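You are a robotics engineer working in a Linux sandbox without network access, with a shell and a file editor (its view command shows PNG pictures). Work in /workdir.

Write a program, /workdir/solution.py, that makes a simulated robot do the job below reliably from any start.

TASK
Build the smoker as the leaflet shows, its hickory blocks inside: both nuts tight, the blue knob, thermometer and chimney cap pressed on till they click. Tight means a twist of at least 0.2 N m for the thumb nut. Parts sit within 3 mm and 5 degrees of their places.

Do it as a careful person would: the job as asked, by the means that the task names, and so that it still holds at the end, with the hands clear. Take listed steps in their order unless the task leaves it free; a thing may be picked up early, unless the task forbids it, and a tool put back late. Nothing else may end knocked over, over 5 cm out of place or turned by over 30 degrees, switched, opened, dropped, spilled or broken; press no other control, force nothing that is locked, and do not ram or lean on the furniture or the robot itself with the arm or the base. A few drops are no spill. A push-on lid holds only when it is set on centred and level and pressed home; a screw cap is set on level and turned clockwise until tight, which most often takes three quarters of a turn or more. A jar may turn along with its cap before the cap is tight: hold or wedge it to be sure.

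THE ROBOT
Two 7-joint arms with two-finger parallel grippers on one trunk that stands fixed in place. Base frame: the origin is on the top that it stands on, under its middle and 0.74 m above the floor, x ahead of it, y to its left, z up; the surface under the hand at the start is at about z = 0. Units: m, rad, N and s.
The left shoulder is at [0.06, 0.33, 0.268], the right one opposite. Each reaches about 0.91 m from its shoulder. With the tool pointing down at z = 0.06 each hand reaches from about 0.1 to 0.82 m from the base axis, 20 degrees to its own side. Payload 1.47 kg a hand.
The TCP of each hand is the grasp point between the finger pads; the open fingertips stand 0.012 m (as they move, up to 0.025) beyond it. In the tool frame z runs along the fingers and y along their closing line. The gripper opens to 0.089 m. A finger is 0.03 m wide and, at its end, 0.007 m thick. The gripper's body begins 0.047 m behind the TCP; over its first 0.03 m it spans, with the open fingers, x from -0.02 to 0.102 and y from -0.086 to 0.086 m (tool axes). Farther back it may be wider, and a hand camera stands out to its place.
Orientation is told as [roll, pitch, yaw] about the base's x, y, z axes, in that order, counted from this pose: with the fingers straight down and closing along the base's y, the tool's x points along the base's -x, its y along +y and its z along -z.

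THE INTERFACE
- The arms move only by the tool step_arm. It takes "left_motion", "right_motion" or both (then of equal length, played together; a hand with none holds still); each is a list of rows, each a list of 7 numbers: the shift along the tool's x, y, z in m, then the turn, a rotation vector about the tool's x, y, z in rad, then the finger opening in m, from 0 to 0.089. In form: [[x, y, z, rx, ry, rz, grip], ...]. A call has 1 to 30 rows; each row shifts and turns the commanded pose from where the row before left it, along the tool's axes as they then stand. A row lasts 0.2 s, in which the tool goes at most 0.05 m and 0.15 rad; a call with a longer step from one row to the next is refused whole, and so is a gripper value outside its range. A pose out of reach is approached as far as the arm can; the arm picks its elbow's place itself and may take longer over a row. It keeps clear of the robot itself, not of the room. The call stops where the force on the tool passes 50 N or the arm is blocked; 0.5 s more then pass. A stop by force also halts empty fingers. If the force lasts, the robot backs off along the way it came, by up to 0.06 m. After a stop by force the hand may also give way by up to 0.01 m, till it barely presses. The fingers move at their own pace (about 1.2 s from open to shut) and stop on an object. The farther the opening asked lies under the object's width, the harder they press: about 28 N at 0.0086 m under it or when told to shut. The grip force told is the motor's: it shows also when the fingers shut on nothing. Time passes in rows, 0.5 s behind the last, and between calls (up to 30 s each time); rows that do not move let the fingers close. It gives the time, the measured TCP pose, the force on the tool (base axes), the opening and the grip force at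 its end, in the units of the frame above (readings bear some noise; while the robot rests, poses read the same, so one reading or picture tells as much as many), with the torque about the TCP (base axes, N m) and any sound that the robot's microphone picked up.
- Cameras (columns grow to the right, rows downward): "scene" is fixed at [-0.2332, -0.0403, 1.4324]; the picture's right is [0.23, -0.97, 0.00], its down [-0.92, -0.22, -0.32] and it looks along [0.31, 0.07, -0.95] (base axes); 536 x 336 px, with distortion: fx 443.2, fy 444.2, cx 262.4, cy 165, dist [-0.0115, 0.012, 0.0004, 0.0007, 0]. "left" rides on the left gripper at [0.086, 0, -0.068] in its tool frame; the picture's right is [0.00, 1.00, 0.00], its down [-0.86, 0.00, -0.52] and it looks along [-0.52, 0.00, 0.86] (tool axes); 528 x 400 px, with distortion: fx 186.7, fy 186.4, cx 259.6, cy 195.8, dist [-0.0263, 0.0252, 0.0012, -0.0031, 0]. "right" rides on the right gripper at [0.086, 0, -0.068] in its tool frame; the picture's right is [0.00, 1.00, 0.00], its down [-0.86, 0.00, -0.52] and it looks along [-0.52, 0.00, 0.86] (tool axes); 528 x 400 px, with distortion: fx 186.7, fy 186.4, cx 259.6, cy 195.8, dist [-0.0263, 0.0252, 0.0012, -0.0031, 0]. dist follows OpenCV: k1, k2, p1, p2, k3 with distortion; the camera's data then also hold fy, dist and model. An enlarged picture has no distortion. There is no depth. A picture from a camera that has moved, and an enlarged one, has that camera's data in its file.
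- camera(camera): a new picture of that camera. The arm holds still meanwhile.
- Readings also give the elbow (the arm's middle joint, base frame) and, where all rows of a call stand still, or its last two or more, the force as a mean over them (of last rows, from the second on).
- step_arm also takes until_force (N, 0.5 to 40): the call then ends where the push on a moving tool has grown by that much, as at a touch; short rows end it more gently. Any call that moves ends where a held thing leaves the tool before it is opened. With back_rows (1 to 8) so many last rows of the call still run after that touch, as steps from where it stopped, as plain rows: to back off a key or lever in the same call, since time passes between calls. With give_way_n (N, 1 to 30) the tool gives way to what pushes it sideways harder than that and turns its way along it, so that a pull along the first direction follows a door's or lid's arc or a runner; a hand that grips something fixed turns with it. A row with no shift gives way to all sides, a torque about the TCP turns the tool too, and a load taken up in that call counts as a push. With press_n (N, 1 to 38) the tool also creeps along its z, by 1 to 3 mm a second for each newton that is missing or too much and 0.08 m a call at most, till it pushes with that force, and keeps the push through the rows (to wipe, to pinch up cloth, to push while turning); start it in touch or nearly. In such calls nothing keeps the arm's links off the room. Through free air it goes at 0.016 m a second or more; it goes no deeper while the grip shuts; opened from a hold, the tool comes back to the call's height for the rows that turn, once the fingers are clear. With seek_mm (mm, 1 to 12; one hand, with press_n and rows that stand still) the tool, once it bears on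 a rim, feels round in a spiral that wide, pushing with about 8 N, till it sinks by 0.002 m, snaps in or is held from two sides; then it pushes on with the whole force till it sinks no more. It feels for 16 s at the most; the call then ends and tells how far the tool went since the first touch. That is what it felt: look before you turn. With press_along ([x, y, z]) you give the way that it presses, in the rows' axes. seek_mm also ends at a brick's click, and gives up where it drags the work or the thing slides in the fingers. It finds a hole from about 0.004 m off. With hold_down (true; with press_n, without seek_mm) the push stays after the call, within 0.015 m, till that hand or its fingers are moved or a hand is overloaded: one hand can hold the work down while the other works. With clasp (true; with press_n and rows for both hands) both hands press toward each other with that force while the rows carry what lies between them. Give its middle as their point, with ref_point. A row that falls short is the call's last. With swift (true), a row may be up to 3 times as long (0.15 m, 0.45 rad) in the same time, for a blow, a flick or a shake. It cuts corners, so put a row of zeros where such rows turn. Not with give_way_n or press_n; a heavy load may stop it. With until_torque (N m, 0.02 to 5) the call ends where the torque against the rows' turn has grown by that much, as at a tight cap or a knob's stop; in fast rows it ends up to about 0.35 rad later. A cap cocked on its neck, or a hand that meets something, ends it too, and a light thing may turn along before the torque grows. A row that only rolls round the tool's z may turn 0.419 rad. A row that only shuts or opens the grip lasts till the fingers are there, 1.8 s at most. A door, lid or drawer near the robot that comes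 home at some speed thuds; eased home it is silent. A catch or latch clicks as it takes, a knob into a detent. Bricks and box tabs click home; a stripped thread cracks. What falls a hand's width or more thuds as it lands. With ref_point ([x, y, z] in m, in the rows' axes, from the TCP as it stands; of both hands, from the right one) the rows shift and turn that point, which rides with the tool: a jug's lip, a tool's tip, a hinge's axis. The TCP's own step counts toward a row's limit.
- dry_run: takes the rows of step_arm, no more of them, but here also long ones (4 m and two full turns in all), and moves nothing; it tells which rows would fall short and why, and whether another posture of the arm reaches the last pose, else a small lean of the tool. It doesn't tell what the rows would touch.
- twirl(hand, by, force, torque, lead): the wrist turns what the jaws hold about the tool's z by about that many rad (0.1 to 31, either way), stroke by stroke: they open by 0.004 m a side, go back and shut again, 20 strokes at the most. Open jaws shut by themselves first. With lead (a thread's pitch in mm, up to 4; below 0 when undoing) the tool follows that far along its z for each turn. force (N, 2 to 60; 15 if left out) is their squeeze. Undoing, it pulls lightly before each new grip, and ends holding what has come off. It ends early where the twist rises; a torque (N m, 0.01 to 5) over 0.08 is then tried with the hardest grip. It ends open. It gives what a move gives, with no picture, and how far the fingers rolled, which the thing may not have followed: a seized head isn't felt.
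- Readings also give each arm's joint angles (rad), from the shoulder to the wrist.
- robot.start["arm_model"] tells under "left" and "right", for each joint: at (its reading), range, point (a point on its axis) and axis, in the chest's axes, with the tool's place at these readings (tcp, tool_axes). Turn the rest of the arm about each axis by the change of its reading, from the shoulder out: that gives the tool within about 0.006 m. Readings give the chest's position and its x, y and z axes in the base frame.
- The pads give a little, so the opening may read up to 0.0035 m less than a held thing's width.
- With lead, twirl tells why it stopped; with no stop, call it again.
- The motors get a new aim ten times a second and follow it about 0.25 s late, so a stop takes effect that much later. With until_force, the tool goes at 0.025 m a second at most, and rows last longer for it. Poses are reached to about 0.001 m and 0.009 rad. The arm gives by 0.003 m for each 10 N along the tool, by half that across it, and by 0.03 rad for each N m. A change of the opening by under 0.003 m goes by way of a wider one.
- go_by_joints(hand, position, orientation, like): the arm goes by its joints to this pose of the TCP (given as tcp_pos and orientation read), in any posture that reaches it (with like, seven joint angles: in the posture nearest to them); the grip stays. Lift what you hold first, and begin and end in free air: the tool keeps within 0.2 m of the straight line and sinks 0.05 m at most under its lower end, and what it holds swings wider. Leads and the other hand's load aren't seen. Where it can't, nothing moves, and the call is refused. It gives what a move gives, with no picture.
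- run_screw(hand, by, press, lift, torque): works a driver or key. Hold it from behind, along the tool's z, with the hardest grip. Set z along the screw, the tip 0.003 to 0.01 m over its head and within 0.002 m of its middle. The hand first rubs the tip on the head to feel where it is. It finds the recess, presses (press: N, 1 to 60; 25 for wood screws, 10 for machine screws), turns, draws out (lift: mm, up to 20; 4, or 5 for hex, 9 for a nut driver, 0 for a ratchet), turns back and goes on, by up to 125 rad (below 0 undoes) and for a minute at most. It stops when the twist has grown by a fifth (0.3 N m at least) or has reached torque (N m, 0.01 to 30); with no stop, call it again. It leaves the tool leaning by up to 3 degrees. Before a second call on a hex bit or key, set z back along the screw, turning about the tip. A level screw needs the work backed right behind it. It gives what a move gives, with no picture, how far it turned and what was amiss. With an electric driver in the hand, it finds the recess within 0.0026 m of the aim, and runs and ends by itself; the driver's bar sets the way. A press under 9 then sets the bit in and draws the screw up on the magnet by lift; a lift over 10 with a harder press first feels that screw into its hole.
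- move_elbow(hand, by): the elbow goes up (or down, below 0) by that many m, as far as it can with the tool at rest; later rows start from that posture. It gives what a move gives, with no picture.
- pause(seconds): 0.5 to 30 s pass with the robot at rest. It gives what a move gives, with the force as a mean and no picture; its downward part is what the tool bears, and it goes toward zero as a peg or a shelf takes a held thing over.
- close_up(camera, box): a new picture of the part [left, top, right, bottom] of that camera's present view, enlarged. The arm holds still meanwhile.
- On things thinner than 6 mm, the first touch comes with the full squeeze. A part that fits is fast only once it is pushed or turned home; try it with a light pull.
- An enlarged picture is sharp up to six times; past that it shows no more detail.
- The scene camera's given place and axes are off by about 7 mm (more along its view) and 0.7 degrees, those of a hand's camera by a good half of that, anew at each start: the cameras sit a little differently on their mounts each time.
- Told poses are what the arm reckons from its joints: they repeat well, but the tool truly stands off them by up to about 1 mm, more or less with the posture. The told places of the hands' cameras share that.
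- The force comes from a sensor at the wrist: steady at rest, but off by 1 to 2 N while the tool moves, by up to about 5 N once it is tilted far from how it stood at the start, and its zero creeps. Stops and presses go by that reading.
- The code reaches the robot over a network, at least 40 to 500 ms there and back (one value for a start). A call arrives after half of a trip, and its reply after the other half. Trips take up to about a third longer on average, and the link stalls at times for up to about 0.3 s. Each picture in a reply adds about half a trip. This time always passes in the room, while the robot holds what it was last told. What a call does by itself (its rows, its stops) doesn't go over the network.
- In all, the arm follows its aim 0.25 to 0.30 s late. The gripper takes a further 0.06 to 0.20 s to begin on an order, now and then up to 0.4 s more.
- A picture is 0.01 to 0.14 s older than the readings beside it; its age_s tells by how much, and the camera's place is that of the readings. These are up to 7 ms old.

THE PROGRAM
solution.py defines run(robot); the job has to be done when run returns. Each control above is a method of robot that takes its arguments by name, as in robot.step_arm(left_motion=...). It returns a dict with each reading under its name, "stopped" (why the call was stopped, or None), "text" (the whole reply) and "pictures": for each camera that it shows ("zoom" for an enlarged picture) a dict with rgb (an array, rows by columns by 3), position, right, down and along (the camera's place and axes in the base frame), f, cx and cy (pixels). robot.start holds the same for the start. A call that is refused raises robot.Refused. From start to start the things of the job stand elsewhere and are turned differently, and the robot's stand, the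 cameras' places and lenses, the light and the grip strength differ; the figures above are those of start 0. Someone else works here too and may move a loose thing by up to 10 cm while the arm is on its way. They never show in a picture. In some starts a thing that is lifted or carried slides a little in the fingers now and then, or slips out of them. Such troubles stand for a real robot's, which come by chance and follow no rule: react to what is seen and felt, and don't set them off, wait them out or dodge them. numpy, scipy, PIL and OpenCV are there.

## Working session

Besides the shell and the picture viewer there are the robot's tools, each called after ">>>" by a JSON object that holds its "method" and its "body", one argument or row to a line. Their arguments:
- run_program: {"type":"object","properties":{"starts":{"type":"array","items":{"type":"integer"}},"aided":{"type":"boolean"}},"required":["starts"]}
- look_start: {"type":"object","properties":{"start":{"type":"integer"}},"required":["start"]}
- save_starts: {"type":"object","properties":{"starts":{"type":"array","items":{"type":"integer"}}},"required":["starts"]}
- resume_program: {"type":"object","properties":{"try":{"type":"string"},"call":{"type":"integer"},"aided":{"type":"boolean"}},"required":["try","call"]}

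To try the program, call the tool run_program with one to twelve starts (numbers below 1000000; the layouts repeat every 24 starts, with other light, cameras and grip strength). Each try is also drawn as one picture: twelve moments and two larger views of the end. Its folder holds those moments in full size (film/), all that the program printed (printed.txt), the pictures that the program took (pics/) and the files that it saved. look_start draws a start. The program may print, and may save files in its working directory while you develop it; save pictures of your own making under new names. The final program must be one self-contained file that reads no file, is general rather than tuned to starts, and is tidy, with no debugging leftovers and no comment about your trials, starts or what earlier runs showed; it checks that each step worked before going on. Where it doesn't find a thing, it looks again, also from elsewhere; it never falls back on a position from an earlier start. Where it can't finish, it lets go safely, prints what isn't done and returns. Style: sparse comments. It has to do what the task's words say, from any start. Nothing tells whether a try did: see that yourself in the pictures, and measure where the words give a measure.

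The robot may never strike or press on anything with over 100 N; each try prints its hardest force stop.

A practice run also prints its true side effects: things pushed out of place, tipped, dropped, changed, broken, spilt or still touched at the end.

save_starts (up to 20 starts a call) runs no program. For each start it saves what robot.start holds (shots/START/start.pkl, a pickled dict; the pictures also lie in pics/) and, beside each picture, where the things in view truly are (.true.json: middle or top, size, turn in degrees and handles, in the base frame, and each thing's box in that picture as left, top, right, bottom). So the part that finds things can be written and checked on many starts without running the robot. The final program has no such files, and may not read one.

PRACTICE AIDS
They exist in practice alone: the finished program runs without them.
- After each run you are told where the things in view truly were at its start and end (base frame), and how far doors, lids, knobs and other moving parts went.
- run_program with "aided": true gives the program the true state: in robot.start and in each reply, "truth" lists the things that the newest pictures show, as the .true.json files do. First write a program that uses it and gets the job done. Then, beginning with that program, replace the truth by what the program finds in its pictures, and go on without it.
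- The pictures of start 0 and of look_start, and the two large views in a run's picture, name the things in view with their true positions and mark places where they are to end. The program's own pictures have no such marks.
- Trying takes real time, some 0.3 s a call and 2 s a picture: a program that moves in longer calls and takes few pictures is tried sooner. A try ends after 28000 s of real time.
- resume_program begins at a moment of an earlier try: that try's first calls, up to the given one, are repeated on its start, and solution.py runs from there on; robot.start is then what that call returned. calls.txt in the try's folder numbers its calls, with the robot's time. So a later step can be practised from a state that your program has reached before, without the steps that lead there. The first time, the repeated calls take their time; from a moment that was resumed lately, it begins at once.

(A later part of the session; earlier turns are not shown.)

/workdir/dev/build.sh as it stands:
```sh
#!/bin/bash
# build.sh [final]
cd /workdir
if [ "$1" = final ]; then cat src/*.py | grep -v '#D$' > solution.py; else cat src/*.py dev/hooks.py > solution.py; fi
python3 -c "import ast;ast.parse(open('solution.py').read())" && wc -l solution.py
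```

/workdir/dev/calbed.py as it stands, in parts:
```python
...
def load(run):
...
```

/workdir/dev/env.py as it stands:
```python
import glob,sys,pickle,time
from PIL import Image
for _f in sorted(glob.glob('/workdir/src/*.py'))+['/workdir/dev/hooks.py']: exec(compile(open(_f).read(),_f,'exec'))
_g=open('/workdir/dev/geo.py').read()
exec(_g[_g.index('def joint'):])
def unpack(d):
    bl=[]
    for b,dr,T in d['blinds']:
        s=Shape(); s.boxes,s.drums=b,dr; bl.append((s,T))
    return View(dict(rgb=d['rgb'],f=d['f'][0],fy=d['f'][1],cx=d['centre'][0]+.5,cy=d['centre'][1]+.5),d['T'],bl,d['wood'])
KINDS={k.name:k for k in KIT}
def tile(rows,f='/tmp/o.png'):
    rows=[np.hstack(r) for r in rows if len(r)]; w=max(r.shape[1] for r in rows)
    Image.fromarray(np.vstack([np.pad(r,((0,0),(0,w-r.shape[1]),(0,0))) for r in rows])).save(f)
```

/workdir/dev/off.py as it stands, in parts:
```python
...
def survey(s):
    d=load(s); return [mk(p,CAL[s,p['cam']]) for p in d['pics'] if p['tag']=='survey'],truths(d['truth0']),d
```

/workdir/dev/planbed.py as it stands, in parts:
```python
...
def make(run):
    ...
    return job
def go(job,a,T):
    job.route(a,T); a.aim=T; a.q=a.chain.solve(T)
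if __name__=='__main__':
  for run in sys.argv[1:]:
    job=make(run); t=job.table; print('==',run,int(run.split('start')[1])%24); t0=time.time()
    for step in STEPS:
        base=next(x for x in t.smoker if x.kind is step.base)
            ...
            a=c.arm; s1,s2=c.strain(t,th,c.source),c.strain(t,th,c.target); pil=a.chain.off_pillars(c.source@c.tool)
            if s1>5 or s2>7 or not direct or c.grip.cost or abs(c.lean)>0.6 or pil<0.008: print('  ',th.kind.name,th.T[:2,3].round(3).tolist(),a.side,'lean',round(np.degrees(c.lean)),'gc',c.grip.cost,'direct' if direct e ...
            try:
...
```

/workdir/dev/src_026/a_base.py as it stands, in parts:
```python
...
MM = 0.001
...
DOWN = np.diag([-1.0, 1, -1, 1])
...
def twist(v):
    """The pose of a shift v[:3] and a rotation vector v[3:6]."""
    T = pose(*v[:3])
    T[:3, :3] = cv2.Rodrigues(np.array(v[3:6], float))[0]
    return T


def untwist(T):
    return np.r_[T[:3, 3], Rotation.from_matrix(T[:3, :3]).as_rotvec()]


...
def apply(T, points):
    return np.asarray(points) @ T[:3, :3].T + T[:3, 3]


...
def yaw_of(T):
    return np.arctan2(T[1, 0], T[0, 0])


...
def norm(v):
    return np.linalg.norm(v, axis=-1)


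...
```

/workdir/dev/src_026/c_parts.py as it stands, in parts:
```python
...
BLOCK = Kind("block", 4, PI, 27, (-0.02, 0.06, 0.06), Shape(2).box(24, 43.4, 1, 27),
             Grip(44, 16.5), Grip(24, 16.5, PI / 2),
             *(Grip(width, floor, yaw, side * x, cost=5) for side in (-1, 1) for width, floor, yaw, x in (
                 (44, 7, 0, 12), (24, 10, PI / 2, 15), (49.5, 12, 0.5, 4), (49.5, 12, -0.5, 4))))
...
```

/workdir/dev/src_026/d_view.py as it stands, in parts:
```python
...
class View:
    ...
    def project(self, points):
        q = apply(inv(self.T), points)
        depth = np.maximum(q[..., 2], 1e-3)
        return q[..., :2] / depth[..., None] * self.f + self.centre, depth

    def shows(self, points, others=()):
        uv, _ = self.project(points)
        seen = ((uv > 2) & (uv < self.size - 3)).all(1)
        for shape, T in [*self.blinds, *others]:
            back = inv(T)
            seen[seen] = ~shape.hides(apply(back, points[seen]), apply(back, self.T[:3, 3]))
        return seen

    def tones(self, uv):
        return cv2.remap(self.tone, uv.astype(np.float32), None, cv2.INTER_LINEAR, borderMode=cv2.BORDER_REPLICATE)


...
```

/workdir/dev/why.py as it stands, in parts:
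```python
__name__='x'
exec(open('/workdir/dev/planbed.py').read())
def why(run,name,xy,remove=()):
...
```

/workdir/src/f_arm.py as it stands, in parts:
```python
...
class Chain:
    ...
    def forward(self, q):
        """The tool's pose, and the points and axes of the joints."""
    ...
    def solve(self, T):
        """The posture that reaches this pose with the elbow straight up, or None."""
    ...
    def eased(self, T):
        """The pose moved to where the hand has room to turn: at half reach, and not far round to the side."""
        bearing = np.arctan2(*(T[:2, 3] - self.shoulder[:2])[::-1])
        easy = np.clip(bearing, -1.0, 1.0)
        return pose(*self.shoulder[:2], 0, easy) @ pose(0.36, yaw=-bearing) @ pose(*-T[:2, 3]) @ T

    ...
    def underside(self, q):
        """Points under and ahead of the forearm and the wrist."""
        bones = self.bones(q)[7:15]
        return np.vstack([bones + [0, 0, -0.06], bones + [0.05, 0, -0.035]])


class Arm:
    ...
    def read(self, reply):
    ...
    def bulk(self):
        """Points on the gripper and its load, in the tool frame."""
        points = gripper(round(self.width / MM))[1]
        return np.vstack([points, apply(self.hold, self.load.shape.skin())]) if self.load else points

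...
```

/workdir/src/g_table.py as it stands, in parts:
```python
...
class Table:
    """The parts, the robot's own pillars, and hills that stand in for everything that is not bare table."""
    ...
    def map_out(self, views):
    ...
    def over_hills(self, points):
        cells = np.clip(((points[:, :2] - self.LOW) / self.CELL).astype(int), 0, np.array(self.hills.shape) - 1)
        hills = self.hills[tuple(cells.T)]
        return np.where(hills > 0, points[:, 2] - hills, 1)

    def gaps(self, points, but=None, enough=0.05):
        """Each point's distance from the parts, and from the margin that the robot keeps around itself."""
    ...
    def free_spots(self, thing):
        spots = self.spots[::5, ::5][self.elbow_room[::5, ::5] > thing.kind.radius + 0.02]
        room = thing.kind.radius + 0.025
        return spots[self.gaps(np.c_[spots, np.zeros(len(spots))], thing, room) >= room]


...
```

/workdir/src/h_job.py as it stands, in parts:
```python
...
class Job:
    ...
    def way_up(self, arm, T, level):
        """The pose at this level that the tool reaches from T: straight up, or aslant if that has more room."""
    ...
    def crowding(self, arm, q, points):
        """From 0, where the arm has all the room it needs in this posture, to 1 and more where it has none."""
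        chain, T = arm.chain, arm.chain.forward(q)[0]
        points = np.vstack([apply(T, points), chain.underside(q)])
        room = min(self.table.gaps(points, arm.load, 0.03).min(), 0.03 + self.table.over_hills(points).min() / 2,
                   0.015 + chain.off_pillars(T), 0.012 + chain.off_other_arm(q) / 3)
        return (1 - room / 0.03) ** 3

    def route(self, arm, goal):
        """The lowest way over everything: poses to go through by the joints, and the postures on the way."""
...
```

```bash
cd /workdir && cat > /tmp/t.py <<'EOF'
import sys; sys.argv=['x','023_start97']
s=open('/workdir/dev/planbed.py').read().replace("if s1>5 or","if 1 or")
s=s.replace("def go(job,a,T):\n    job.route(a,T)","""def go(job,a,T):
    P,Q=job.route(a,T); g=[job.table.gaps(apply(a.chain.forward(q)[0],a.bulk()[::3]),a.load).min() for q in Q]
    if min(g)<0:
        print('from',untwist(a.aim@DOWN),'to',untwist(T@DOWN)); print([p[:3,3].round(3).tolist() for p in P]); print(np.array(g)/MM); print(job.table.smoker[0].T[:2,3],yaw_of(job.table.smoker[0].T))
        for lv in np.arange(0.1,0.39,0.04): print(round(lv,2),[(w[:3,3].round(3).tolist(),a.chain.solve(w) is not None) for w in (job.way_up(a,a.aim,lv),job.way_up(a,T,lv))])
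    pass""")
exec(s)
EOF
python3 /tmp/t.py | sed 's/  */ /g'
```

```text
== 023_start97 1
 knob [0.173, -0.135] left lean 10 gc 0.0 direct 0.4 3.9 pillar 82
 wood pan [0.38, 0.097] right lean 0 gc 0.0 direct 0.9 2.8 pillar 243
 block [0.097, 0.155] right lean -10 gc 0.0 direct 1.3 3.1 pillar 73
 block [0.283, 0.006] right lean 0 gc 0.0 direct 0.1 2.9 pillar 166
 block [0.111, 0.015] right lean 0 gc 0.0 direct 0.2 2.9 pillar 24
 block [0.115, -0.056] left lean 0 gc 0.0 direct 0.8 2.8 pillar 11
 body [0.407, -0.137] left lean 0 gc 0.0 direct 0.0 0.1 pillar 162
 drip pan [0.463, 0.081] right lean 0 gc 0.0 direct 0.1 0.1 pillar 328
 grate [0.429, 0.412] left lean 0 gc 0.0 direct 0.0 0.7 pillar 267
 grate [0.392, 0.573] left lean 0 gc 0.0 direct 0.2 0.1 pillar 247
 lid [0.22, 0.47] left lean -10 gc 0.0 direct 0.9 0.5 pillar 83
 spacer [0.004, 0.225] left lean -30 gc 0.0 direct 1.0 2.3 pillar 17
 route gap/hills/pillar/other left [-38.2 128.6 51.1 212.8] 24.52 2
from [ 0.26 0.17 0.21 0.27 -0. 3.13] to [-0.03 0.2 0.09 0.14 -0.51 0.51]
[[0.263, 0.173, 0.214], [-0.033, 0.203, 0.206]]
[ 25.03 22.17 47.33 50. 50. 50. 43.79 6.25 -13.67 -38.16 -27.56 -6.35 28.79]
[0.26 0.17] -1.5735981044917609
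0.1 [([0.263, 0.173, 0.214], True), ([-0.033, 0.203, 0.1], True)]
0.14 [([0.263, 0.173, 0.214], True), ([-0.033, 0.203, 0.14], True)]
0.18 [([0.263, 0.173, 0.214], True), ([-0.033, 0.203, 0.18], True)]
0.22 [([0.263, 0.173, 0.22], True), ([-0.033, 0.203, 0.22], True)]
0.26 [([0.263, 0.173, 0.26], True), ([-0.033, 0.203, 0.26], True)]
0.3 [([0.263, 0.173, 0.3], True), ([-0.033, 0.203, 0.3], True)]
0.34 [([0.263, 0.173, 0.34], True), ([-0.033, 0.203, 0.34], True)]
0.38 [([0.263, 0.173, 0.38], True), ([-0.033, 0.203, 0.38], True)]
 route gap/hills/pillar/other left [-10. 156.2 16.6 233.5] 4.96 2
from [-0. 0.22 0.06 0.14 -0.51 0.51] to [ 0.27 0.2 0.23 0.68 -0.18 2.54]
[[-0.003, 0.221, 0.193], [0.268, 0.204, 0.225]]
[31.89 10.41 -5.02 -9.96 8.31 32.61 50. 50. 50. 50. 33.49 23.05]
[0.26 0.17] -1.5735981044917609
0.1 [([-0.003, 0.221, 0.1], True), ([0.268, 0.204, 0.225], True)]
0.14 [([-0.003, 0.221, 0.14], True), ([0.268, 0.204, 0.225], True)]
0.18 [([-0.003, 0.221, 0.18], True), ([0.268, 0.204, 0.225], True)]
0.22 [([-0.003, 0.221, 0.22], True), ([0.268, 0.204, 0.225], True)]
0.26 [([-0.003, 0.221, 0.26], True), ([0.268, 0.204, 0.26], True)]
0.3 [([-0.003, 0.221, 0.3], True), ([0.268, 0.204, 0.3], True)]
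0.34 [([-0.003, 0.221, 0.34], True), ([0.268, 0.204, 0.34], True)]
0.38 [([-0.003, 0.221, 0.38], True), ([0.268, 0.204, 0.38], True)]
 spacer [0.309, 0.542] left lean 0 gc 0.0 direct 0.0 2.2 pillar 221
 bar [0.243, -0.139] left lean 0 gc 0.0 direct 0.0 0.1 pillar 119
 nut [0.313, 0.314] left lean -10 gc 0.0 RELAY 0.1 0.1 pillar 119
 nut [0.436, 0.216] left lean 0 gc 0.0 direct 0.0 1.3 pillar 278
 nut [0.453, 0.273] left lean 0 gc 0.0 direct 0.1 1.3 pillar 256
 thermometer [0.211, -0.03] left lean 0 gc 0.0 direct 0.0 1.9 pillar 109
 pipe [0.071, 0.421] left lean -30 gc 0.0 direct 2.6 0.2 pillar 7
 aslant pipe [ 0. 17.32] 26
 cap [0.225, 0.321] left lean -20 gc 0.0 direct 1.5 0.0 pillar 26
 39 s
```

```bash
cd /workdir && grep -A8 "PLAN spacer \[0.00" runs/023_start97/log.txt | cut -c1-200; cat > /tmp/t.py <<'EOF'
__name__='x'
exec(open('/workdir/dev/planbed.py').read())
job=make('023_start97'); a=job.arms[1]; c=a.chain; a.width=0.018
A=twist([0.263,0.173,0.214,0.27,0,3.13])@DOWN; B=twist([-0.033,0.203,0.206,0.14,-0.51,0.51])@DOWN
P=[A,c.eased(A),c.eased(B),B]; Q=[c.solve(p) for p in P]
for p,q in zip(P,Q): print(untwist(p@DOWN),q)
print(c.limits)
pts=a.bulk()[::3]
for q in np.linspace(Q[2],Q[3],8):
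    T=c.forward(q)[0]; p=np.vstack([apply(T,pts),c.underside(q)]); g=job.table.gaps(p); print(job.crowding(a,q,pts),g.min(),p[g.argmin()],g.argmin()-len(pts),job.table.over_hills(p).min())
EOF
python3 /tmp/t.py | sed 's/  */ /g'
```

```text
[288 512 836] PLAN spacer [0.004, 0.225] left lean -30 w 0.018 direct 0.883 2.32
[288 512 837] route room -1.276 -1.276 24.633 2
[293 524 852]   fit070_measure_spacer [-2.3  0.8  0.   0.   0.   0. ] sup 0.795 col 0.034
[296 529 860] gripped 16.5 [-0.1 -0.1 -0.2]
[297 529 861]   fit071_load_spacer [-0.08 -0.31 -0.04  0.    0.    0.  ] sup 0.784 y -0.071
[298 531 865] route room -0.399 -0.399 5.736 2
[301 537 878]   fit072_load_spacer [ 2.8 -0.  -0.5 -0.  -7.   0.2] sup 0.842 y -0.417
[302 537 881]   fit073_smoker_lid [0.87 0.19 0.   0.   0.   1.34] sup 0.589 0.589 [  262.   172. -1572.]
[304 546 900] touch 5 [ 1.1 -0.2  0.6 -3.8  1.5  0.5] [0.1 0.  0.7] ['stopped in row 30 (left hand): F']
[ 0.26 0.17 0.21 -0.27 -0. -3.13] [ 0.58 -0.62 0. 2.61 0.1 1.3 0.54]
[ 0.34 0.11 0.21 -0.27 -0. -3.13] [ 0.6 -0.24 0. 2.31 0.1 1.21 0.56]
[ 0.25 0.03 0.21 0.45 -0.38 1.68] [ 1.1 0.07 0. 2.01 -0.15 1.56 -0.27]
[-0.03 0.2 0.21 0.14 -0.51 0.51] [ 2.38 -0.64 0. 2.66 -0.11 1.64 -0.21]
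[[-3.05 -2.02 -3.05 -0.05 -3.05 -1.66 -3.05]
 [ 3.05 2.06 3.05 3.16 3.05 3.11 3.05]]
0.0 0.05 [0.27 0.04 0.23] -534 1.0
0.0 0.05 [0.2 0.03 0.24] -534 1.0
0.0 0.05 [0.14 0.04 0.24] -534 1.0
2.395837175543107 -0.010142740799795436 [-0.02 -0.03 0.38] -122 0.1640838920778948
34.73300263416402 -0.06788181891374799 [-0.07 -0. 0.37] -138 0.17802788706819964
30.377902180036685 -0.06360675306720963 [-0.08 0.01 0.25] -72 1.0
7.950763970499367 -0.029876656539845628 [-0.09 0.04 0.36] -194 1.0
0.00035467290295338865 0.027876442990831654 [-0.12 0.09 0.35] -194 1.0
```

View /workdir/start0/pics/000_scene.png

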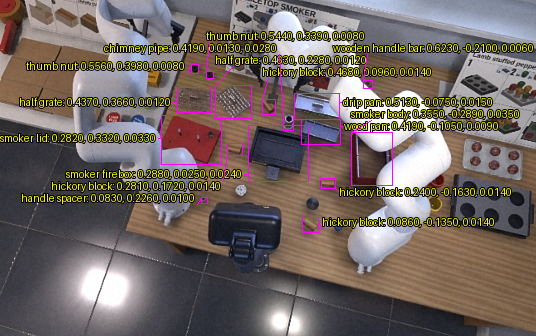

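```bash
cd /workdir && echo "{'state':'/workdir/runs/026_start102/state15.pkl'}" > dev/opt.txt && dev/build.sh && python3 dev/undef.py; grep -n "STEP\|REFUSED" runs/026_start114/log.txt | cut -c1-100| head; grep "PLAN" runs/026_start114/log.txt | head -8
```

```text
1871 solution.py
unused set()
attrs never read {'__getattr__'}
attrs never set {'LOW', 'HIGH', 'CELL'}
long lines []
5:[52 86 329] STEP 0
11:[64 139 390] REFUSED left it found no way there; nothing moved from [ 119.7  135.9  139.    66.  
15:[74 160 424] STEP 1
26:[97 196 478] STEP 2
[52 86 336] PLAN knob [0.116, 0.139] left lean 10 w 0.026 direct 1.362 3.774
[74 160 425] PLAN wood pan [0.429, 0.31] left lean 0 w 0.054 direct 0.129 3.222
[97 196 480] PLAN block [0.152, 0.303] left lean -30 w 0.044 direct 2.729 3.51
[101 203 491] PLAN block [0.152, 0.303] right lean -30 w 0.044 RELAY 2.135 0.051
[106 215 510] PLAN block [0.151, 0.303] left lean -30 w 0.044 direct 11.068 3.51
[111 226 525] PLAN block [0.152, 0.303] right lean -30 w 0.044 RELAY 10.097 0.051
[116 237 542] PLAN block [0.151, 0.303] left lean -30 w 0.044 direct 19.03 3.51
[121 248 557] PLAN block [0.152, 0.303] right lean -30 w 0.044 RELAY 18.112 0.051
```

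>>> {"method": "resume_program", "body": {
  "try": "026_start102",
  "call": 406
}}

```text
start 102: the program ran to its end; ended at 1166 s after 107 calls; force stops 0; side effects: none; picture: runs/027_start102/film.png
truly, at the start (base frame, m): smoker firebox middle [0.294, 0.317, 0.024], turned -88.0 degrees; wood pan middle [0.434, 0.234, 0.009], turned -87.0 degrees; hickory block middle [0.218, 0.188, 0.014], turned -98.0 degrees; hickory block middle [0.144, 0.278, 0.014], turned 168.0 degrees; hickory block middle [0.536, 0.06, 0.014], turned 28.0 degrees; hickory block middle [0.133, 0.132, 0.014], turned 11.0 degrees; smoker body middle [0.429, 0.024, 0.035], turned -91.0 degrees; drip pan middle [0.513, 0.225, 0.015], turned -90.0 degrees; half grate middle [0.418, 0.67, 0.012], turned -92.0 degrees; half grate middle [0.394, 0.529, 0.012], turned 138.0 degrees; smoker lid middle [0.128, 0.611, 0.033], turned -170.0 degrees; handle spacer middle [0.434, 0.342, 0.01], turned -134.0 degrees; handle spacer middle [0.499, 0.605, 0.01], turned 82.0 degrees; wooden handle bar middle [0.241, 0.068, 0.006], turned -103.0 degrees; thumb nut middle [0.092, 0.218, 0.008], turned 142.0 degrees; thumb nut middle [0.523, 0.399, 0.008], turned 144.0 degrees
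truly, at the end (base frame, m): smoker firebox middle [0.294, 0.317, 0.024], turned -88.0 degrees; wood pan middle [0.316, 0.319, 0.023], turned -88.0 degrees; hickory block middle [0.316, 0.365, 0.032], turned -89.0 degrees; hickory block middle [0.317, 0.304, 0.032], turned -89.0 degrees; hickory block middle [0.318, 0.274, 0.032], turned -88.0 degrees; smoker body middle [0.315, 0.319, 0.075], turned -88.0 degrees; drip pan middle [0.316, 0.319, 0.073], turned -89.0 degrees; half grate middle [0.316, 0.276, 0.102], turned -88.0 degrees; half grate middle [0.315, 0.361, 0.102], turned 92.0 degrees; smoker lid middle [0.315, 0.319, 0.136], turned -88.0 degrees; handle spacer middle [0.314, 0.353, 0.132], turned -132.0 degrees; handle spacer middle [0.317, 0.283, 0.132], turned 39.0 degrees; wooden handle bar middle [0.316, 0.319, 0.148], turned -88.0 degrees; chimney pipe middle [0.354, 0.256, 0.15], turned -117.0 degrees; thumb nut middle [0.317, 0.284, 0.161], turned -163.0 degrees; thumb nut middle [0.314, 0.354, 0.161], turned 64.0 degrees
The smoker is built.
```

```bash
cd /workdir && dev/tr 027; grep PLAN runs/027_start102/log.txt; echo "{'state':'/workdir/runs/026_start114/state02.pkl','stop':6}" > dev/opt.txt; sed -n 94,99p runs/026_start114/calls.txt
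```

```text
== /workdir/runs/027_start102 6
[407 0 1224] PLAN nut [0.092, 0.218] left lean -30 w 0.026 RELAY 0.672 0.024
[407 0 1224] PLAN nut [0.092, 0.218] left lean -30 w 0.026 RELAY 0.672 0.024
[425 870 1265] PLAN nut [0.273, 0.003] right lean 0 w 0.026 direct 0.005 1.325
[449 1056 1646] PLAN thermometer [0.3, 0.155] left lean 0 w 0.038 direct 0.017 1.347
[472 1096 1736] PLAN pipe [0.09, 0.413] left lean -30 w 0.029 direct 4.277 0.172
[491 1133 1800] PLAN cap [0.272, 0.478] left lean 0 w 0.042 direct 0.714 0.175
94 194.7 s step_arm
95 196.3 s step_arm
96 196.5 s close_up
97 201.2 s go_by_joints
98 202.8 s step_arm
99 203.0 s close_up
```

>>> {"method": "resume_program", "body": {
  "try": "026_start114",
  "call": 96
}}

```text
start 114: the program ran to its end; ended at 460 s after 151 calls; force stops 0; side effects: sp cup1 tipped; sp cup1 was pushed out of place; picture: runs/028_start114/film.png
truly, at the start (base frame, m): smoker firebox middle [0.288, 0.425, 0.024], turned -90.0 degrees; wood pan middle [0.429, 0.31, 0.009], turned -76.0 degrees; hickory block middle [0.067, 0.436, 0.014], turned 148.0 degrees; hickory block middle [0.279, 0.203, 0.014], turned 129.0 degrees; hickory block middle [0.53, 0.17, 0.014], turned -21.0 degrees; hickory block middle [0.153, 0.303, 0.014], turned 167.0 degrees; smoker body middle [0.411, 0.12, 0.035], turned -94.0 degrees; drip pan middle [0.513, 0.325, 0.015], turned -90.0 degrees; half grate middle [0.455, 0.767, 0.012], turned -114.0 degrees; half grate middle [0.414, 0.649, 0.012], turned -86.0 degrees; smoker lid middle [0.272, 0.674, 0.033], turned -91.0 degrees; handle spacer middle [0.228, 0.557, 0.01], turned 171.0 degrees; handle spacer middle [0.438, 0.548, 0.01], turned -160.0 degrees;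 wooden handle bar middle [0.279, 0.064, 0.006], turned 146.0 degrees; chimney pipe middle [0.528, 0.6, 0.028], turned 12.0 degrees; thumb nut middle [0.506, 0.529, 0.008], turned 173.0 degrees
truly, at the end (base frame, m): smoker firebox middle [0.288, 0.425, 0.024], turned -90.0 degrees; wood pan middle [0.31, 0.426, 0.023], turned 90.0 degrees; hickory block middle [0.311, 0.441, 0.032], turned 90.0 degrees; hickory block middle [0.311, 0.471, 0.032], turned 89.0 degrees; hickory block middle [0.311, 0.411, 0.032], turned -90.0 degrees; hickory block middle [0.31, 0.382, 0.032], turned -91.0 degrees; smoker body middle [0.411, 0.12, 0.035], turned -94.0 degrees; drip pan middle [0.513, 0.325, 0.015], turned -90.0 degrees; half grate middle [0.455, 0.767, 0.012], turned -114.0 degrees; half grate middle [0.414, 0.649, 0.012], turned -86.0 degrees; smoker lid middle [0.272, 0.674, 0.033], turned -91.0 degrees; handle spacer middle [0.228, 0.557, 0.01], turned 171.0 degrees; handle spacer middle [0.438, 0.548, 0.01], turned -160.0 degrees; wooden handle bar middle [0.279, 0.064, 0.006], turned 146.0 degrees; chimney pipe middle [0.528, 0.6, 0.028], turned 12.0 degrees; thumb nut middle [0.506, 0.529, 0.008], turned 173.0 degrees
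the left hand cannot take the block this way
the right hand cannot take the block this way
the left hand cannot take the block this way
the left arm was stopped: stopped in row 2 (left hand): the force on the tool changed by as much as was asked; the commanded pose now lies on the row's line, as far along as the tool got
```

```bash
cd /workdir && dev/lc 028_start114 0 999 420
```

```text
== 028_start114
[98 0 236] STEP 2
[98 0 238] PLAN block [0.152, 0.303] left lean -30 w 0.044 direct 2.718 3.513
[101 204 245] fit001_measure_block [ 0.1 0.6 0. 0. 0. -3.6] sup 0.711 col 0.014
[102 204 246] DRY left hand would fall short: row 2 (row 2: the arm would meet the robot's body; short by 0.006 m and 0.0 rad; no clear posture reaches the last pose from here; it does with the tool turned by [0.227, -0.052, -0.14] rad about the base axes)
[102 204 246] TROUBLE the left hand cannot take the block this way [] [193.5 293.4 104.9]
[102 204 249] PLAN block [0.152, 0.303] right lean -30 w 0.044 RELAY 5.854 0.051
[102 204 250] make way left 0.012 0.264 [0.38 0.57 0.32]
[107 218 266] fit002_measure_block [ 1.1 -0.1 0. 0. 0. 7.9] sup 0.709 col 0.022
[108 218 266] DRY right hand would fall short: row 2 (row 2: the arm would meet the robot's body; short by 0.007 m and 0.0 rad; no clear posture reaches the last pose from here; it does with the tool turned by [0.227, -0.052, -0.14] rad about the base axes)
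[108 218 266] TROUBLE the right hand cannot take the block this way [] [193.4 293.4 104. ]
[108 218 269] PLAN block [0.151, 0.303] left lean -30 w 0.044 direct 14.067 3.513
[108 218 269] make way right 0.001 0.27 [ 0.46 -0.33 0.32]
[113 230 285] fit003_measure_block [-1.4 -0.5 0. 0. 0. -3.9] sup 0.74 col 0.013
[114 230 286] DRY left hand would fall short: row 2 (row 2: the arm would meet the robot's body; short by 0.004 m and 0.0 rad; no clear posture reaches the last pose from here; it does with the tool turned by [0.227, -0.052, -0.14] rad about the base axes)
[114 230 286] TROUBLE the left hand cannot take the block this way [] [193. 294.4 105.4]
[114 230 288] PLAN block [0.153, 0.303] right lean -30 w 0.044 RELAY 6.796 1.38
[114 230 289] make way left 0.014 0.264 [0.38 0.57 0.32]
[119 243 303] fit004_measure_block [2.4 0.8 0. 0. 0. 3.7] sup 0.659 col 0.038
[123 250 311] gripped 44.1 [-0.5 0.5 0.1]
[124 250 313] fit005_load_block [ -0.6 -0.5 -0.3 -0. -0. -35.9] sup 0.57 y -0.333
[129 259 329] fit006_load_block [ 0.5 0. 0.9 0.9 -27.6 0. ] sup 0.709 y -0.333
[131 263 334] touch 5 [-0.2 -0.9 10.7 1.7 2. -0.8] [-0.6 0.4 0. ] ['stopped in row 8 (right hand): F']
[133 267 341] PLAN block [0.28, 0.203] left lean 0 w 0.044 direct 0.828 2.866
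[133 267 342] make way right 0.216 0.27 [ 0.46 -0.33 0.32]
[137 274 350] fit007_measure_block [ 0.8 -0.1 0. 0. 0. -8.8] sup 0.739 col 0.003
[141 281 358] gripped 44.1 [-0.3 0.1 -0.8]
[142 281 360] fit008_load_block [-0.2 -0.7 0. -0. 0. 4. ] sup 0.696 y -0.289
[147 288 372] fit009_load_block [ 0.7 -0. 0.4 -0.2 -31.7 0.1] sup 0.819 y -0.289
[148 288 374] fit010_smoker_wood_pan [ 0.2 0.6 0. 0. 0. -4.2] sup 0.815 0.815 [ 310.5 425.4 -1576.4]
[150 294 382] touch 5 [-0.1 -0.9 -0.1 4. -1. -1.8] [-0.4 0.1 -0.3] ['stopped in row 16 (left hand): F']
[153 297 388] fit011_measure_block [ 0.1 0.2 0. 0. 0. -9.5] sup 0.826 col 0.002
[153 297 388] STEP 3
[153 297 391] PLAN block [0.067, 0.436] left lean -30 w 0.024 RELAY 0.958 0.045
[157 306 401] fit012_measure_block [ -0.3 -0.1 0. 0. 0. -10.5] sup 0.709 col 0.015
[161 313 409] gripped 23.9 [-0.2 -0.1 -0.9]
[162 313 411] fit013_load_block [-0. -0.3 -0.2 -0. -0. 6.4] sup 0.609 y -0.251
[167 321 425] fit014_load_block [ 0. 1. 0.7 30.6 -0.2 -0. ] sup 0.749 y -0.251
[169 326 432] touch 5 [-0.34 -0.11 -0.46 0.01 1.73 -0.89] [-0.5 0.1 -0.1] ['stopped in row 12 (left hand): F']
[171 329 436] PLAN block [0.423, 0.363] left lean 0 w 0.044 direct 0.061 3.036
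[174 334 443] fit015_measure_block [-0.7 0. 0. 0. 0. -9.7] sup 0.712 col 0.013
[178 340 450] gripped 44.1 [-0.4 0.1 -0.7]
[179 340 451] fit016_load_block [-0.2 -0.7 0. 0. 0. 3.2] sup 0.689 y -0.351
[184 346 464] fit017_load_block [ 0.4 -0. 0.2 -0.1 -31.9 0. ] sup 0.805 y -0.351
[185 346 466] fit018_smoker_wood_pan [-0.21 -0.1 0. 0. 0. -0.58] sup 0.847 0.842 [ 310.4 425.7 -1577. ]
[187 354 476] touch 5 [ 0.3 -0.7 0.3 -0. -4. 1. ] [-0.6 0.2 0.2] ['stopped in row 22 (left hand): F']
[190 357 482] fit019_measure_block [ 0.1 0.2 0. 0. 0. -6.4] sup 0.815 col 0.0
[190 357 482] STEP 4
[190 357 482] PLAN block [0.53, 0.17] left lean 0 w 0.044 direct 0.005 3.315
[193 362 489] fit020_measure_block [-0.3 -0.4 0. 0. 0. 9. ] sup 0.742 col 0.062
[197 369 498] gripped 44.1 [-0.3 0.5 -0.6]
[198 369 500] fit021_load_block [-0.3 -1.1 -0. -0. -0. -3. ] sup 0.708 y -0.495
[203 376 513] fit022_load_block [ 0.77 0. -0.59 0.01 -1.24 -0. ] sup 0.815 y -0.495
[204 376 515] fit023_smoker_wood_pan [0.02 0.15 0. 0. 0. 0.13] sup 0.814 0.841 [ 310.6 425.6 -1576.9]
[206 383 525] touch 5 [ 0.49 -1.32 0.7 -0. -0.01 0.11] [-0.4 0.2 -0.7] ['stopped in row 22 (left hand): F']
[209 386 530] fit024_measure_block [0.16 1.17 0. 0. 0. 0.76] sup 0.79 col 0.002
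[209 386 530] STEP 5
[209 386 531] PLAN block [0.363, -0.057] left lean 0 w 0.044 direct 0.038 3.616
[212 392 538] fit025_measure_block [-2.6 -1.2 0. 0. 0. 23.5] sup 0.758 col 0.038
[215 395 542] TROUBLE the left arm was stopped: stopped in row 2 (left hand): the force on the tool changed by as much as was asked; the commanded pose now lies on the row's line, as far along as the tool got ['stopped in row 2 (left hand): F'] [366. -57.9 69.4]
[216 398 547] make way left 0.041 0.27 [0.46 0.33 0.32]
[222 407 562] search body 1.21 bar 1.24 | rest | missing ['block']
[222 407 566] fallen 1.37 (365 -57 14) 0 | 1.08 (364 -57 12) 90 | 0.92 (364 55 72) 90 | 0.89 (366 57 74) 0 | 0.78 (484 45 74) 0 | 0.78 (389 54 74) 0
[228 424 592] CLOSE close027_block [365. -57.5 13.7] tilt 0.775 sup 0.572 hue 0.002 3 [(1, 89), (1, 89), (91, 45), (91, 43), (90, -3), (84, -7), (89, 8), (94, 21), (1, 19), (3, 3), (89, 0), (96, 0), (2, 19), (3, 4), (89, 44), (88, 42), (89, 0), (84, 5), (88, -8), (83, 2), (89, 2), (88, 8)]
[228 424 593] PLAN block [0.365, -0.058] right lean 10 w 0.044 direct 0.16 4.253
[231 432 602] fit028_measure_block [-0.18 -0.4 0. 0. 0. 0.08] sup 0.686 col 0.026
[235 438 610] gripped 44.1 [ 0.8 -0.1 0.1]
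[236 438 611] fit029_load_block [ 0.93 -0.78 -0.17 0. 0. 0.81] sup 0.747 y -0.1
[238 441 618] make way left 0.095 0.232 [0.06 0.81 0.32]
[242 448 631] fit030_load_block [ 0.5 0. -0.4 -0. -9.1 0. ] sup 0.818 y -0.1
[243 448 633] fit031_smoker_wood_pan [-0.4 -0.4 0. 0. 0. 3.9] sup 0.74 0.861 [ 310.1 426. -1573. ]
[245 456 642] touch 5 [-0.7 -0.3 -0.4 -2. 2. -4.9] [-0.1 -2. 4. ] []
[248 459 647] fit032_measure_block [-0.7 0.3 0. 0. 0. -5.9] sup 0.754 col 0.028
[248 459 647] STEP 6
```

View /workdir/runs/028_start114/film.png

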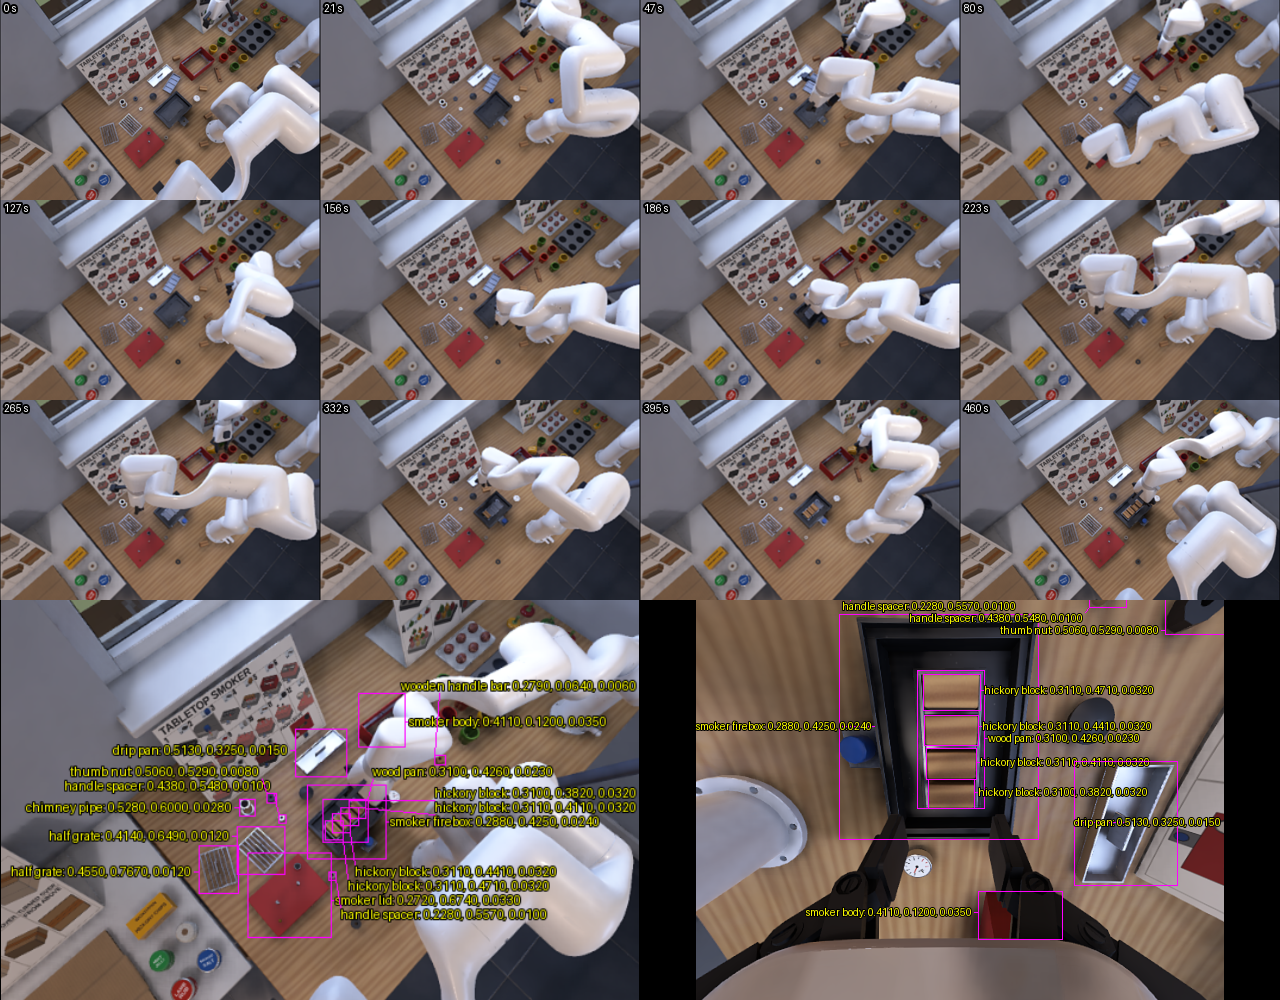

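```bash
cd /workdir && cat > dev/hills.py <<'EOF'
__name__='x'
exec(open('/workdir/dev/planbed.py').read())
def ortho(views,t,k=3):
    cells=np.indices(np.array(t.hills.shape)*k); spots=t.LOW+(np.moveaxis(cells,0,-1)+0.5)*t.CELL/k
    P=np.c_[spots.reshape(-1,2),np.zeros(spots.size//2)]; im=np.zeros((len(P),3),np.uint8); best=np.full(len(P),9.0)
    for v in views:
        uv=v.project(P)[0]; d=norm(P[:,:2]-v.T[:2,3]); ok=v.shows(P)&(d<best); best[ok]=d[ok]
        u=np.clip(uv[ok].round().astype(int),0,np.array(v.rgb.shape[1::-1])-1); im[ok]=v.rgb[u[:,1],u[:,0]]
    return im.reshape(*spots.shape[:2],3)
def show(run,remap=False):
    job=make(run); t=job.table; views=[unpack(d) for d in pickle.load(open('/workdir/runs/%s/survey.pkl'%run,'rb'))]
    if remap: t2=Table(job.arms); t2.loose,t2.smoker=t.loose,t.smoker; t=t2; t.map_out(views)
    im=ortho(views,t); m=np.kron(t.hills>0,np.ones((3,3),bool)); edge=m^ndimage.binary_erosion(m); im[edge]=(0,255,255)
    for s in t.free_spots(next(x for x in t.loose if x.kind is BLOCK)):
        c=((s-t.LOW)/t.CELL*3).astype(int); im[c[0]-1:c[0]+2,c[1]-1:c[1]+2]=(255,0,255)
    return im[::-1,::-1]
if len(sys.argv)>1: tile([[show(r,sys.argv[1]=='1')] for r in sys.argv[2:]])
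EOF
python3 dev/hills.py 0 026_start114 && cp /tmp/o.png /tmp/h.png && python3 dev/sh.py 1 2 runs/028_start114/fit006*.jpg runs/028_start114/fit025*.jpg; sed -n 1,75p src/d_view.py
```

```text
# ---------------------------------------------------------------- fitting shapes to pictures

class View:
    """A picture without distortion, its camera's pose, and the things (shape, pose) that hide parts of it."""

    def __init__(self, picture, T, blinds=(), wood=None):
        self.f = np.array([picture["f"], picture.get("fy", picture["f"])])
        self.centre = np.array([picture["cx"], picture["cy"]]) - PIXEL_SHIFT
        self.T, self.blinds, self.wood = T, list(blinds), wood
        self.rgb = np.ascontiguousarray(picture["rgb"], np.uint8)
        self.size = np.array(self.rgb.shape[1::-1])
        if picture.get("dist") is not None:
            K = np.array([[self.f[0], 0, self.centre[0]], [0, self.f[1], self.centre[1]], [0, 0, 1]])
            maps = cv2.initUndistortRectifyMap(K, np.array(picture["dist"], float), None, K,
                                               tuple(self.size.tolist()), cv2.CV_32FC1)
            self.rgb = cv2.remap(self.rgb, *maps, cv2.INTER_CUBIC, borderMode=cv2.BORDER_REPLICATE)
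        # Brightness, redness and yellowness, on a log scale so that exposure drops out of differences.
        mix = np.float32([[0.33, 0.34, 0.33], [1.2, -1.2, 0], [0.5, 0.5, -1]])
        self.tone = cv2.GaussianBlur(np.log(self.rgb + np.float32(25)) @ mix.T, (0, 0), 0.6)

    def project(self, points):
        q = apply(inv(self.T), points)
        depth = np.maximum(q[..., 2], 1e-3)
        return q[..., :2] / depth[..., None] * self.f + self.centre, depth

    def shows(self, points, others=()):
        uv, _ = self.project(points)
        seen = ((uv > 2) & (uv < self.size - 3)).all(1)
        for shape, T in [*self.blinds, *others]:
            back = inv(T)
            seen[seen] = ~shape.hides(apply(back, points[seen]), apply(back, self.T[:3, 3]))
        return seen

    def tones(self, uv):
        return cv2.remap(self.tone, uv.astype(np.float32), None, cv2.INTER_LINEAR, borderMode=cv2.BORDER_REPLICATE)


class Traces:
    """For each visible edge point of a shape, the picture's edges that cross its normal nearby."""

    def __init__(self, view, shape, T, reach, others=()):
        points, tangents = shape.edges_from(apply(inv(T), view.T[:3, 3]))
        uv, depth = view.project(apply(T, points))
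        along = (view.project(apply(T, points + tangents * 1e-4))[0] - uv) / 1e-4
        scale = view.f[0] / depth
        keep = view.shows(apply(T, points), others) & (norm(along) > 0.25 * scale)
        self.view, self.points, self.scale = view, points[keep], scale[keep]
        if not keep.any():
            return
        uv, along = uv[keep], along[keep] / norm(along[keep])[:, None]
        self.normals = along[:, ::-1] * [1, -1]
        zoom = np.median(self.scale)
        steps = np.arange(-int(reach * zoom) - 5, int(reach * zoom) + 6)
        lines = uv[:, None] + steps[:, None] * self.normals[:, None]
        spread = np.clip(0.3 * MM * zoom, 0.6, 1.5)
        profile = sum(view.tones(lines + k * spread * along[:, None]) for k in range(-2, 3)) / 5
        blur = np.clip(0.15 * MM * zoom, 0.6, 1.4)
        slope = norm(ndimage.gaussian_filter1d(profile, blur, axis=1, order=1)) * np.hypot(blur, 0.8)
        left, mid, right = slope[:, :-2], slope[:, 1:-1], slope[:, 2:]
        peaks = np.where((mid > left) & (mid >= right), mid, 0)
        places = steps[1:-1] + np.clip((right - left) / np.maximum(2 * (2 * mid - left - right), 1e-6), -0.5, 0.5)
        best = np.argsort(-peaks, axis=1)[:, :10]
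        strength = np.take_along_axis(peaks, best, 1)
        self.weights = strength ** 3 / (strength ** 3 + 0.016 ** 3) * (0.7 + 0.3 * strength / (strength + 0.06))
        self.places = np.take_along_axis(places, best, 1) + (uv * self.normals).sum(1)[:, None]

    def expected(self, T):
        return (self.view.project(apply(T, self.points))[0] * self.normals).sum(1)

    def slopes(self, T):
        here = self.expected(T)
        return np.stack([(self.expected(T @ twist(step)) - here) / 1e-5 for step in np.eye(6) * 1e-5], 1)

    def matches(self, T, blur):
```

View /tmp/h.png

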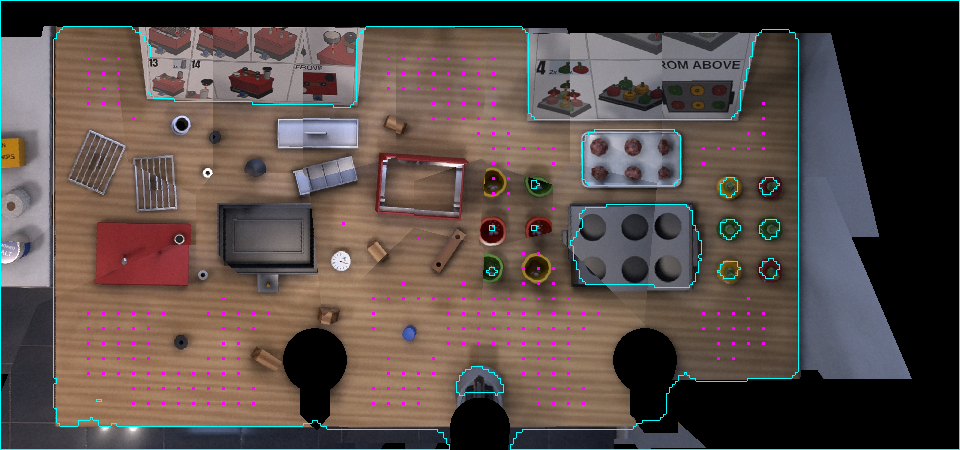

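```bash
cd /workdir && cat > /tmp/t.py <<'EOF'
import sys; A=sys.argv[1:]; sys.argv=sys.argv[:1]
exec(open('/workdir/dev/hills.py').read())
rows=[]
for run in A:
    job=make(run); t=job.table; views=[unpack(d) for d in pickle.load(open('/workdir/runs/%s/survey.pkl'%run,'rb'))]
    P=np.c_[t.spots.reshape(-1,2),np.zeros(t.hills.size)]
    D=[];B=[]
    for v in views:
        d=v.tones(v.project(P)[0].reshape(*t.hills.shape,2))-v.wood; s=v.shows(P).reshape(t.hills.shape)
        D.append(np.where(s,norm(d[...,1:]),1)); B.append(np.where(s,d[...,0],np.nan))
    D=np.array(D)
    up=lambda m: np.kron(np.clip(m*255,0,255).astype(np.uint8),np.ones((3,3),np.uint8))[::-1,::-1]
    col=lambda m: cv2.applyColorMap(up(m),cv2.COLORMAP_JET)[...,::-1]
    closed=np.array([ndimage.grey_closing(d,3) for d in D]).min(0)
    rows.append([ortho(views,t)[::-1,::-1],col(D.min(0)/0.2)]); rows.append([col(closed/0.2),col(np.array([ndimage.grey_closing(d,5) for d in D]).min(0)/0.2)])
tile(rows)
EOF
python3 /tmp/t.py 026_start114
```

```text
(no output)
```

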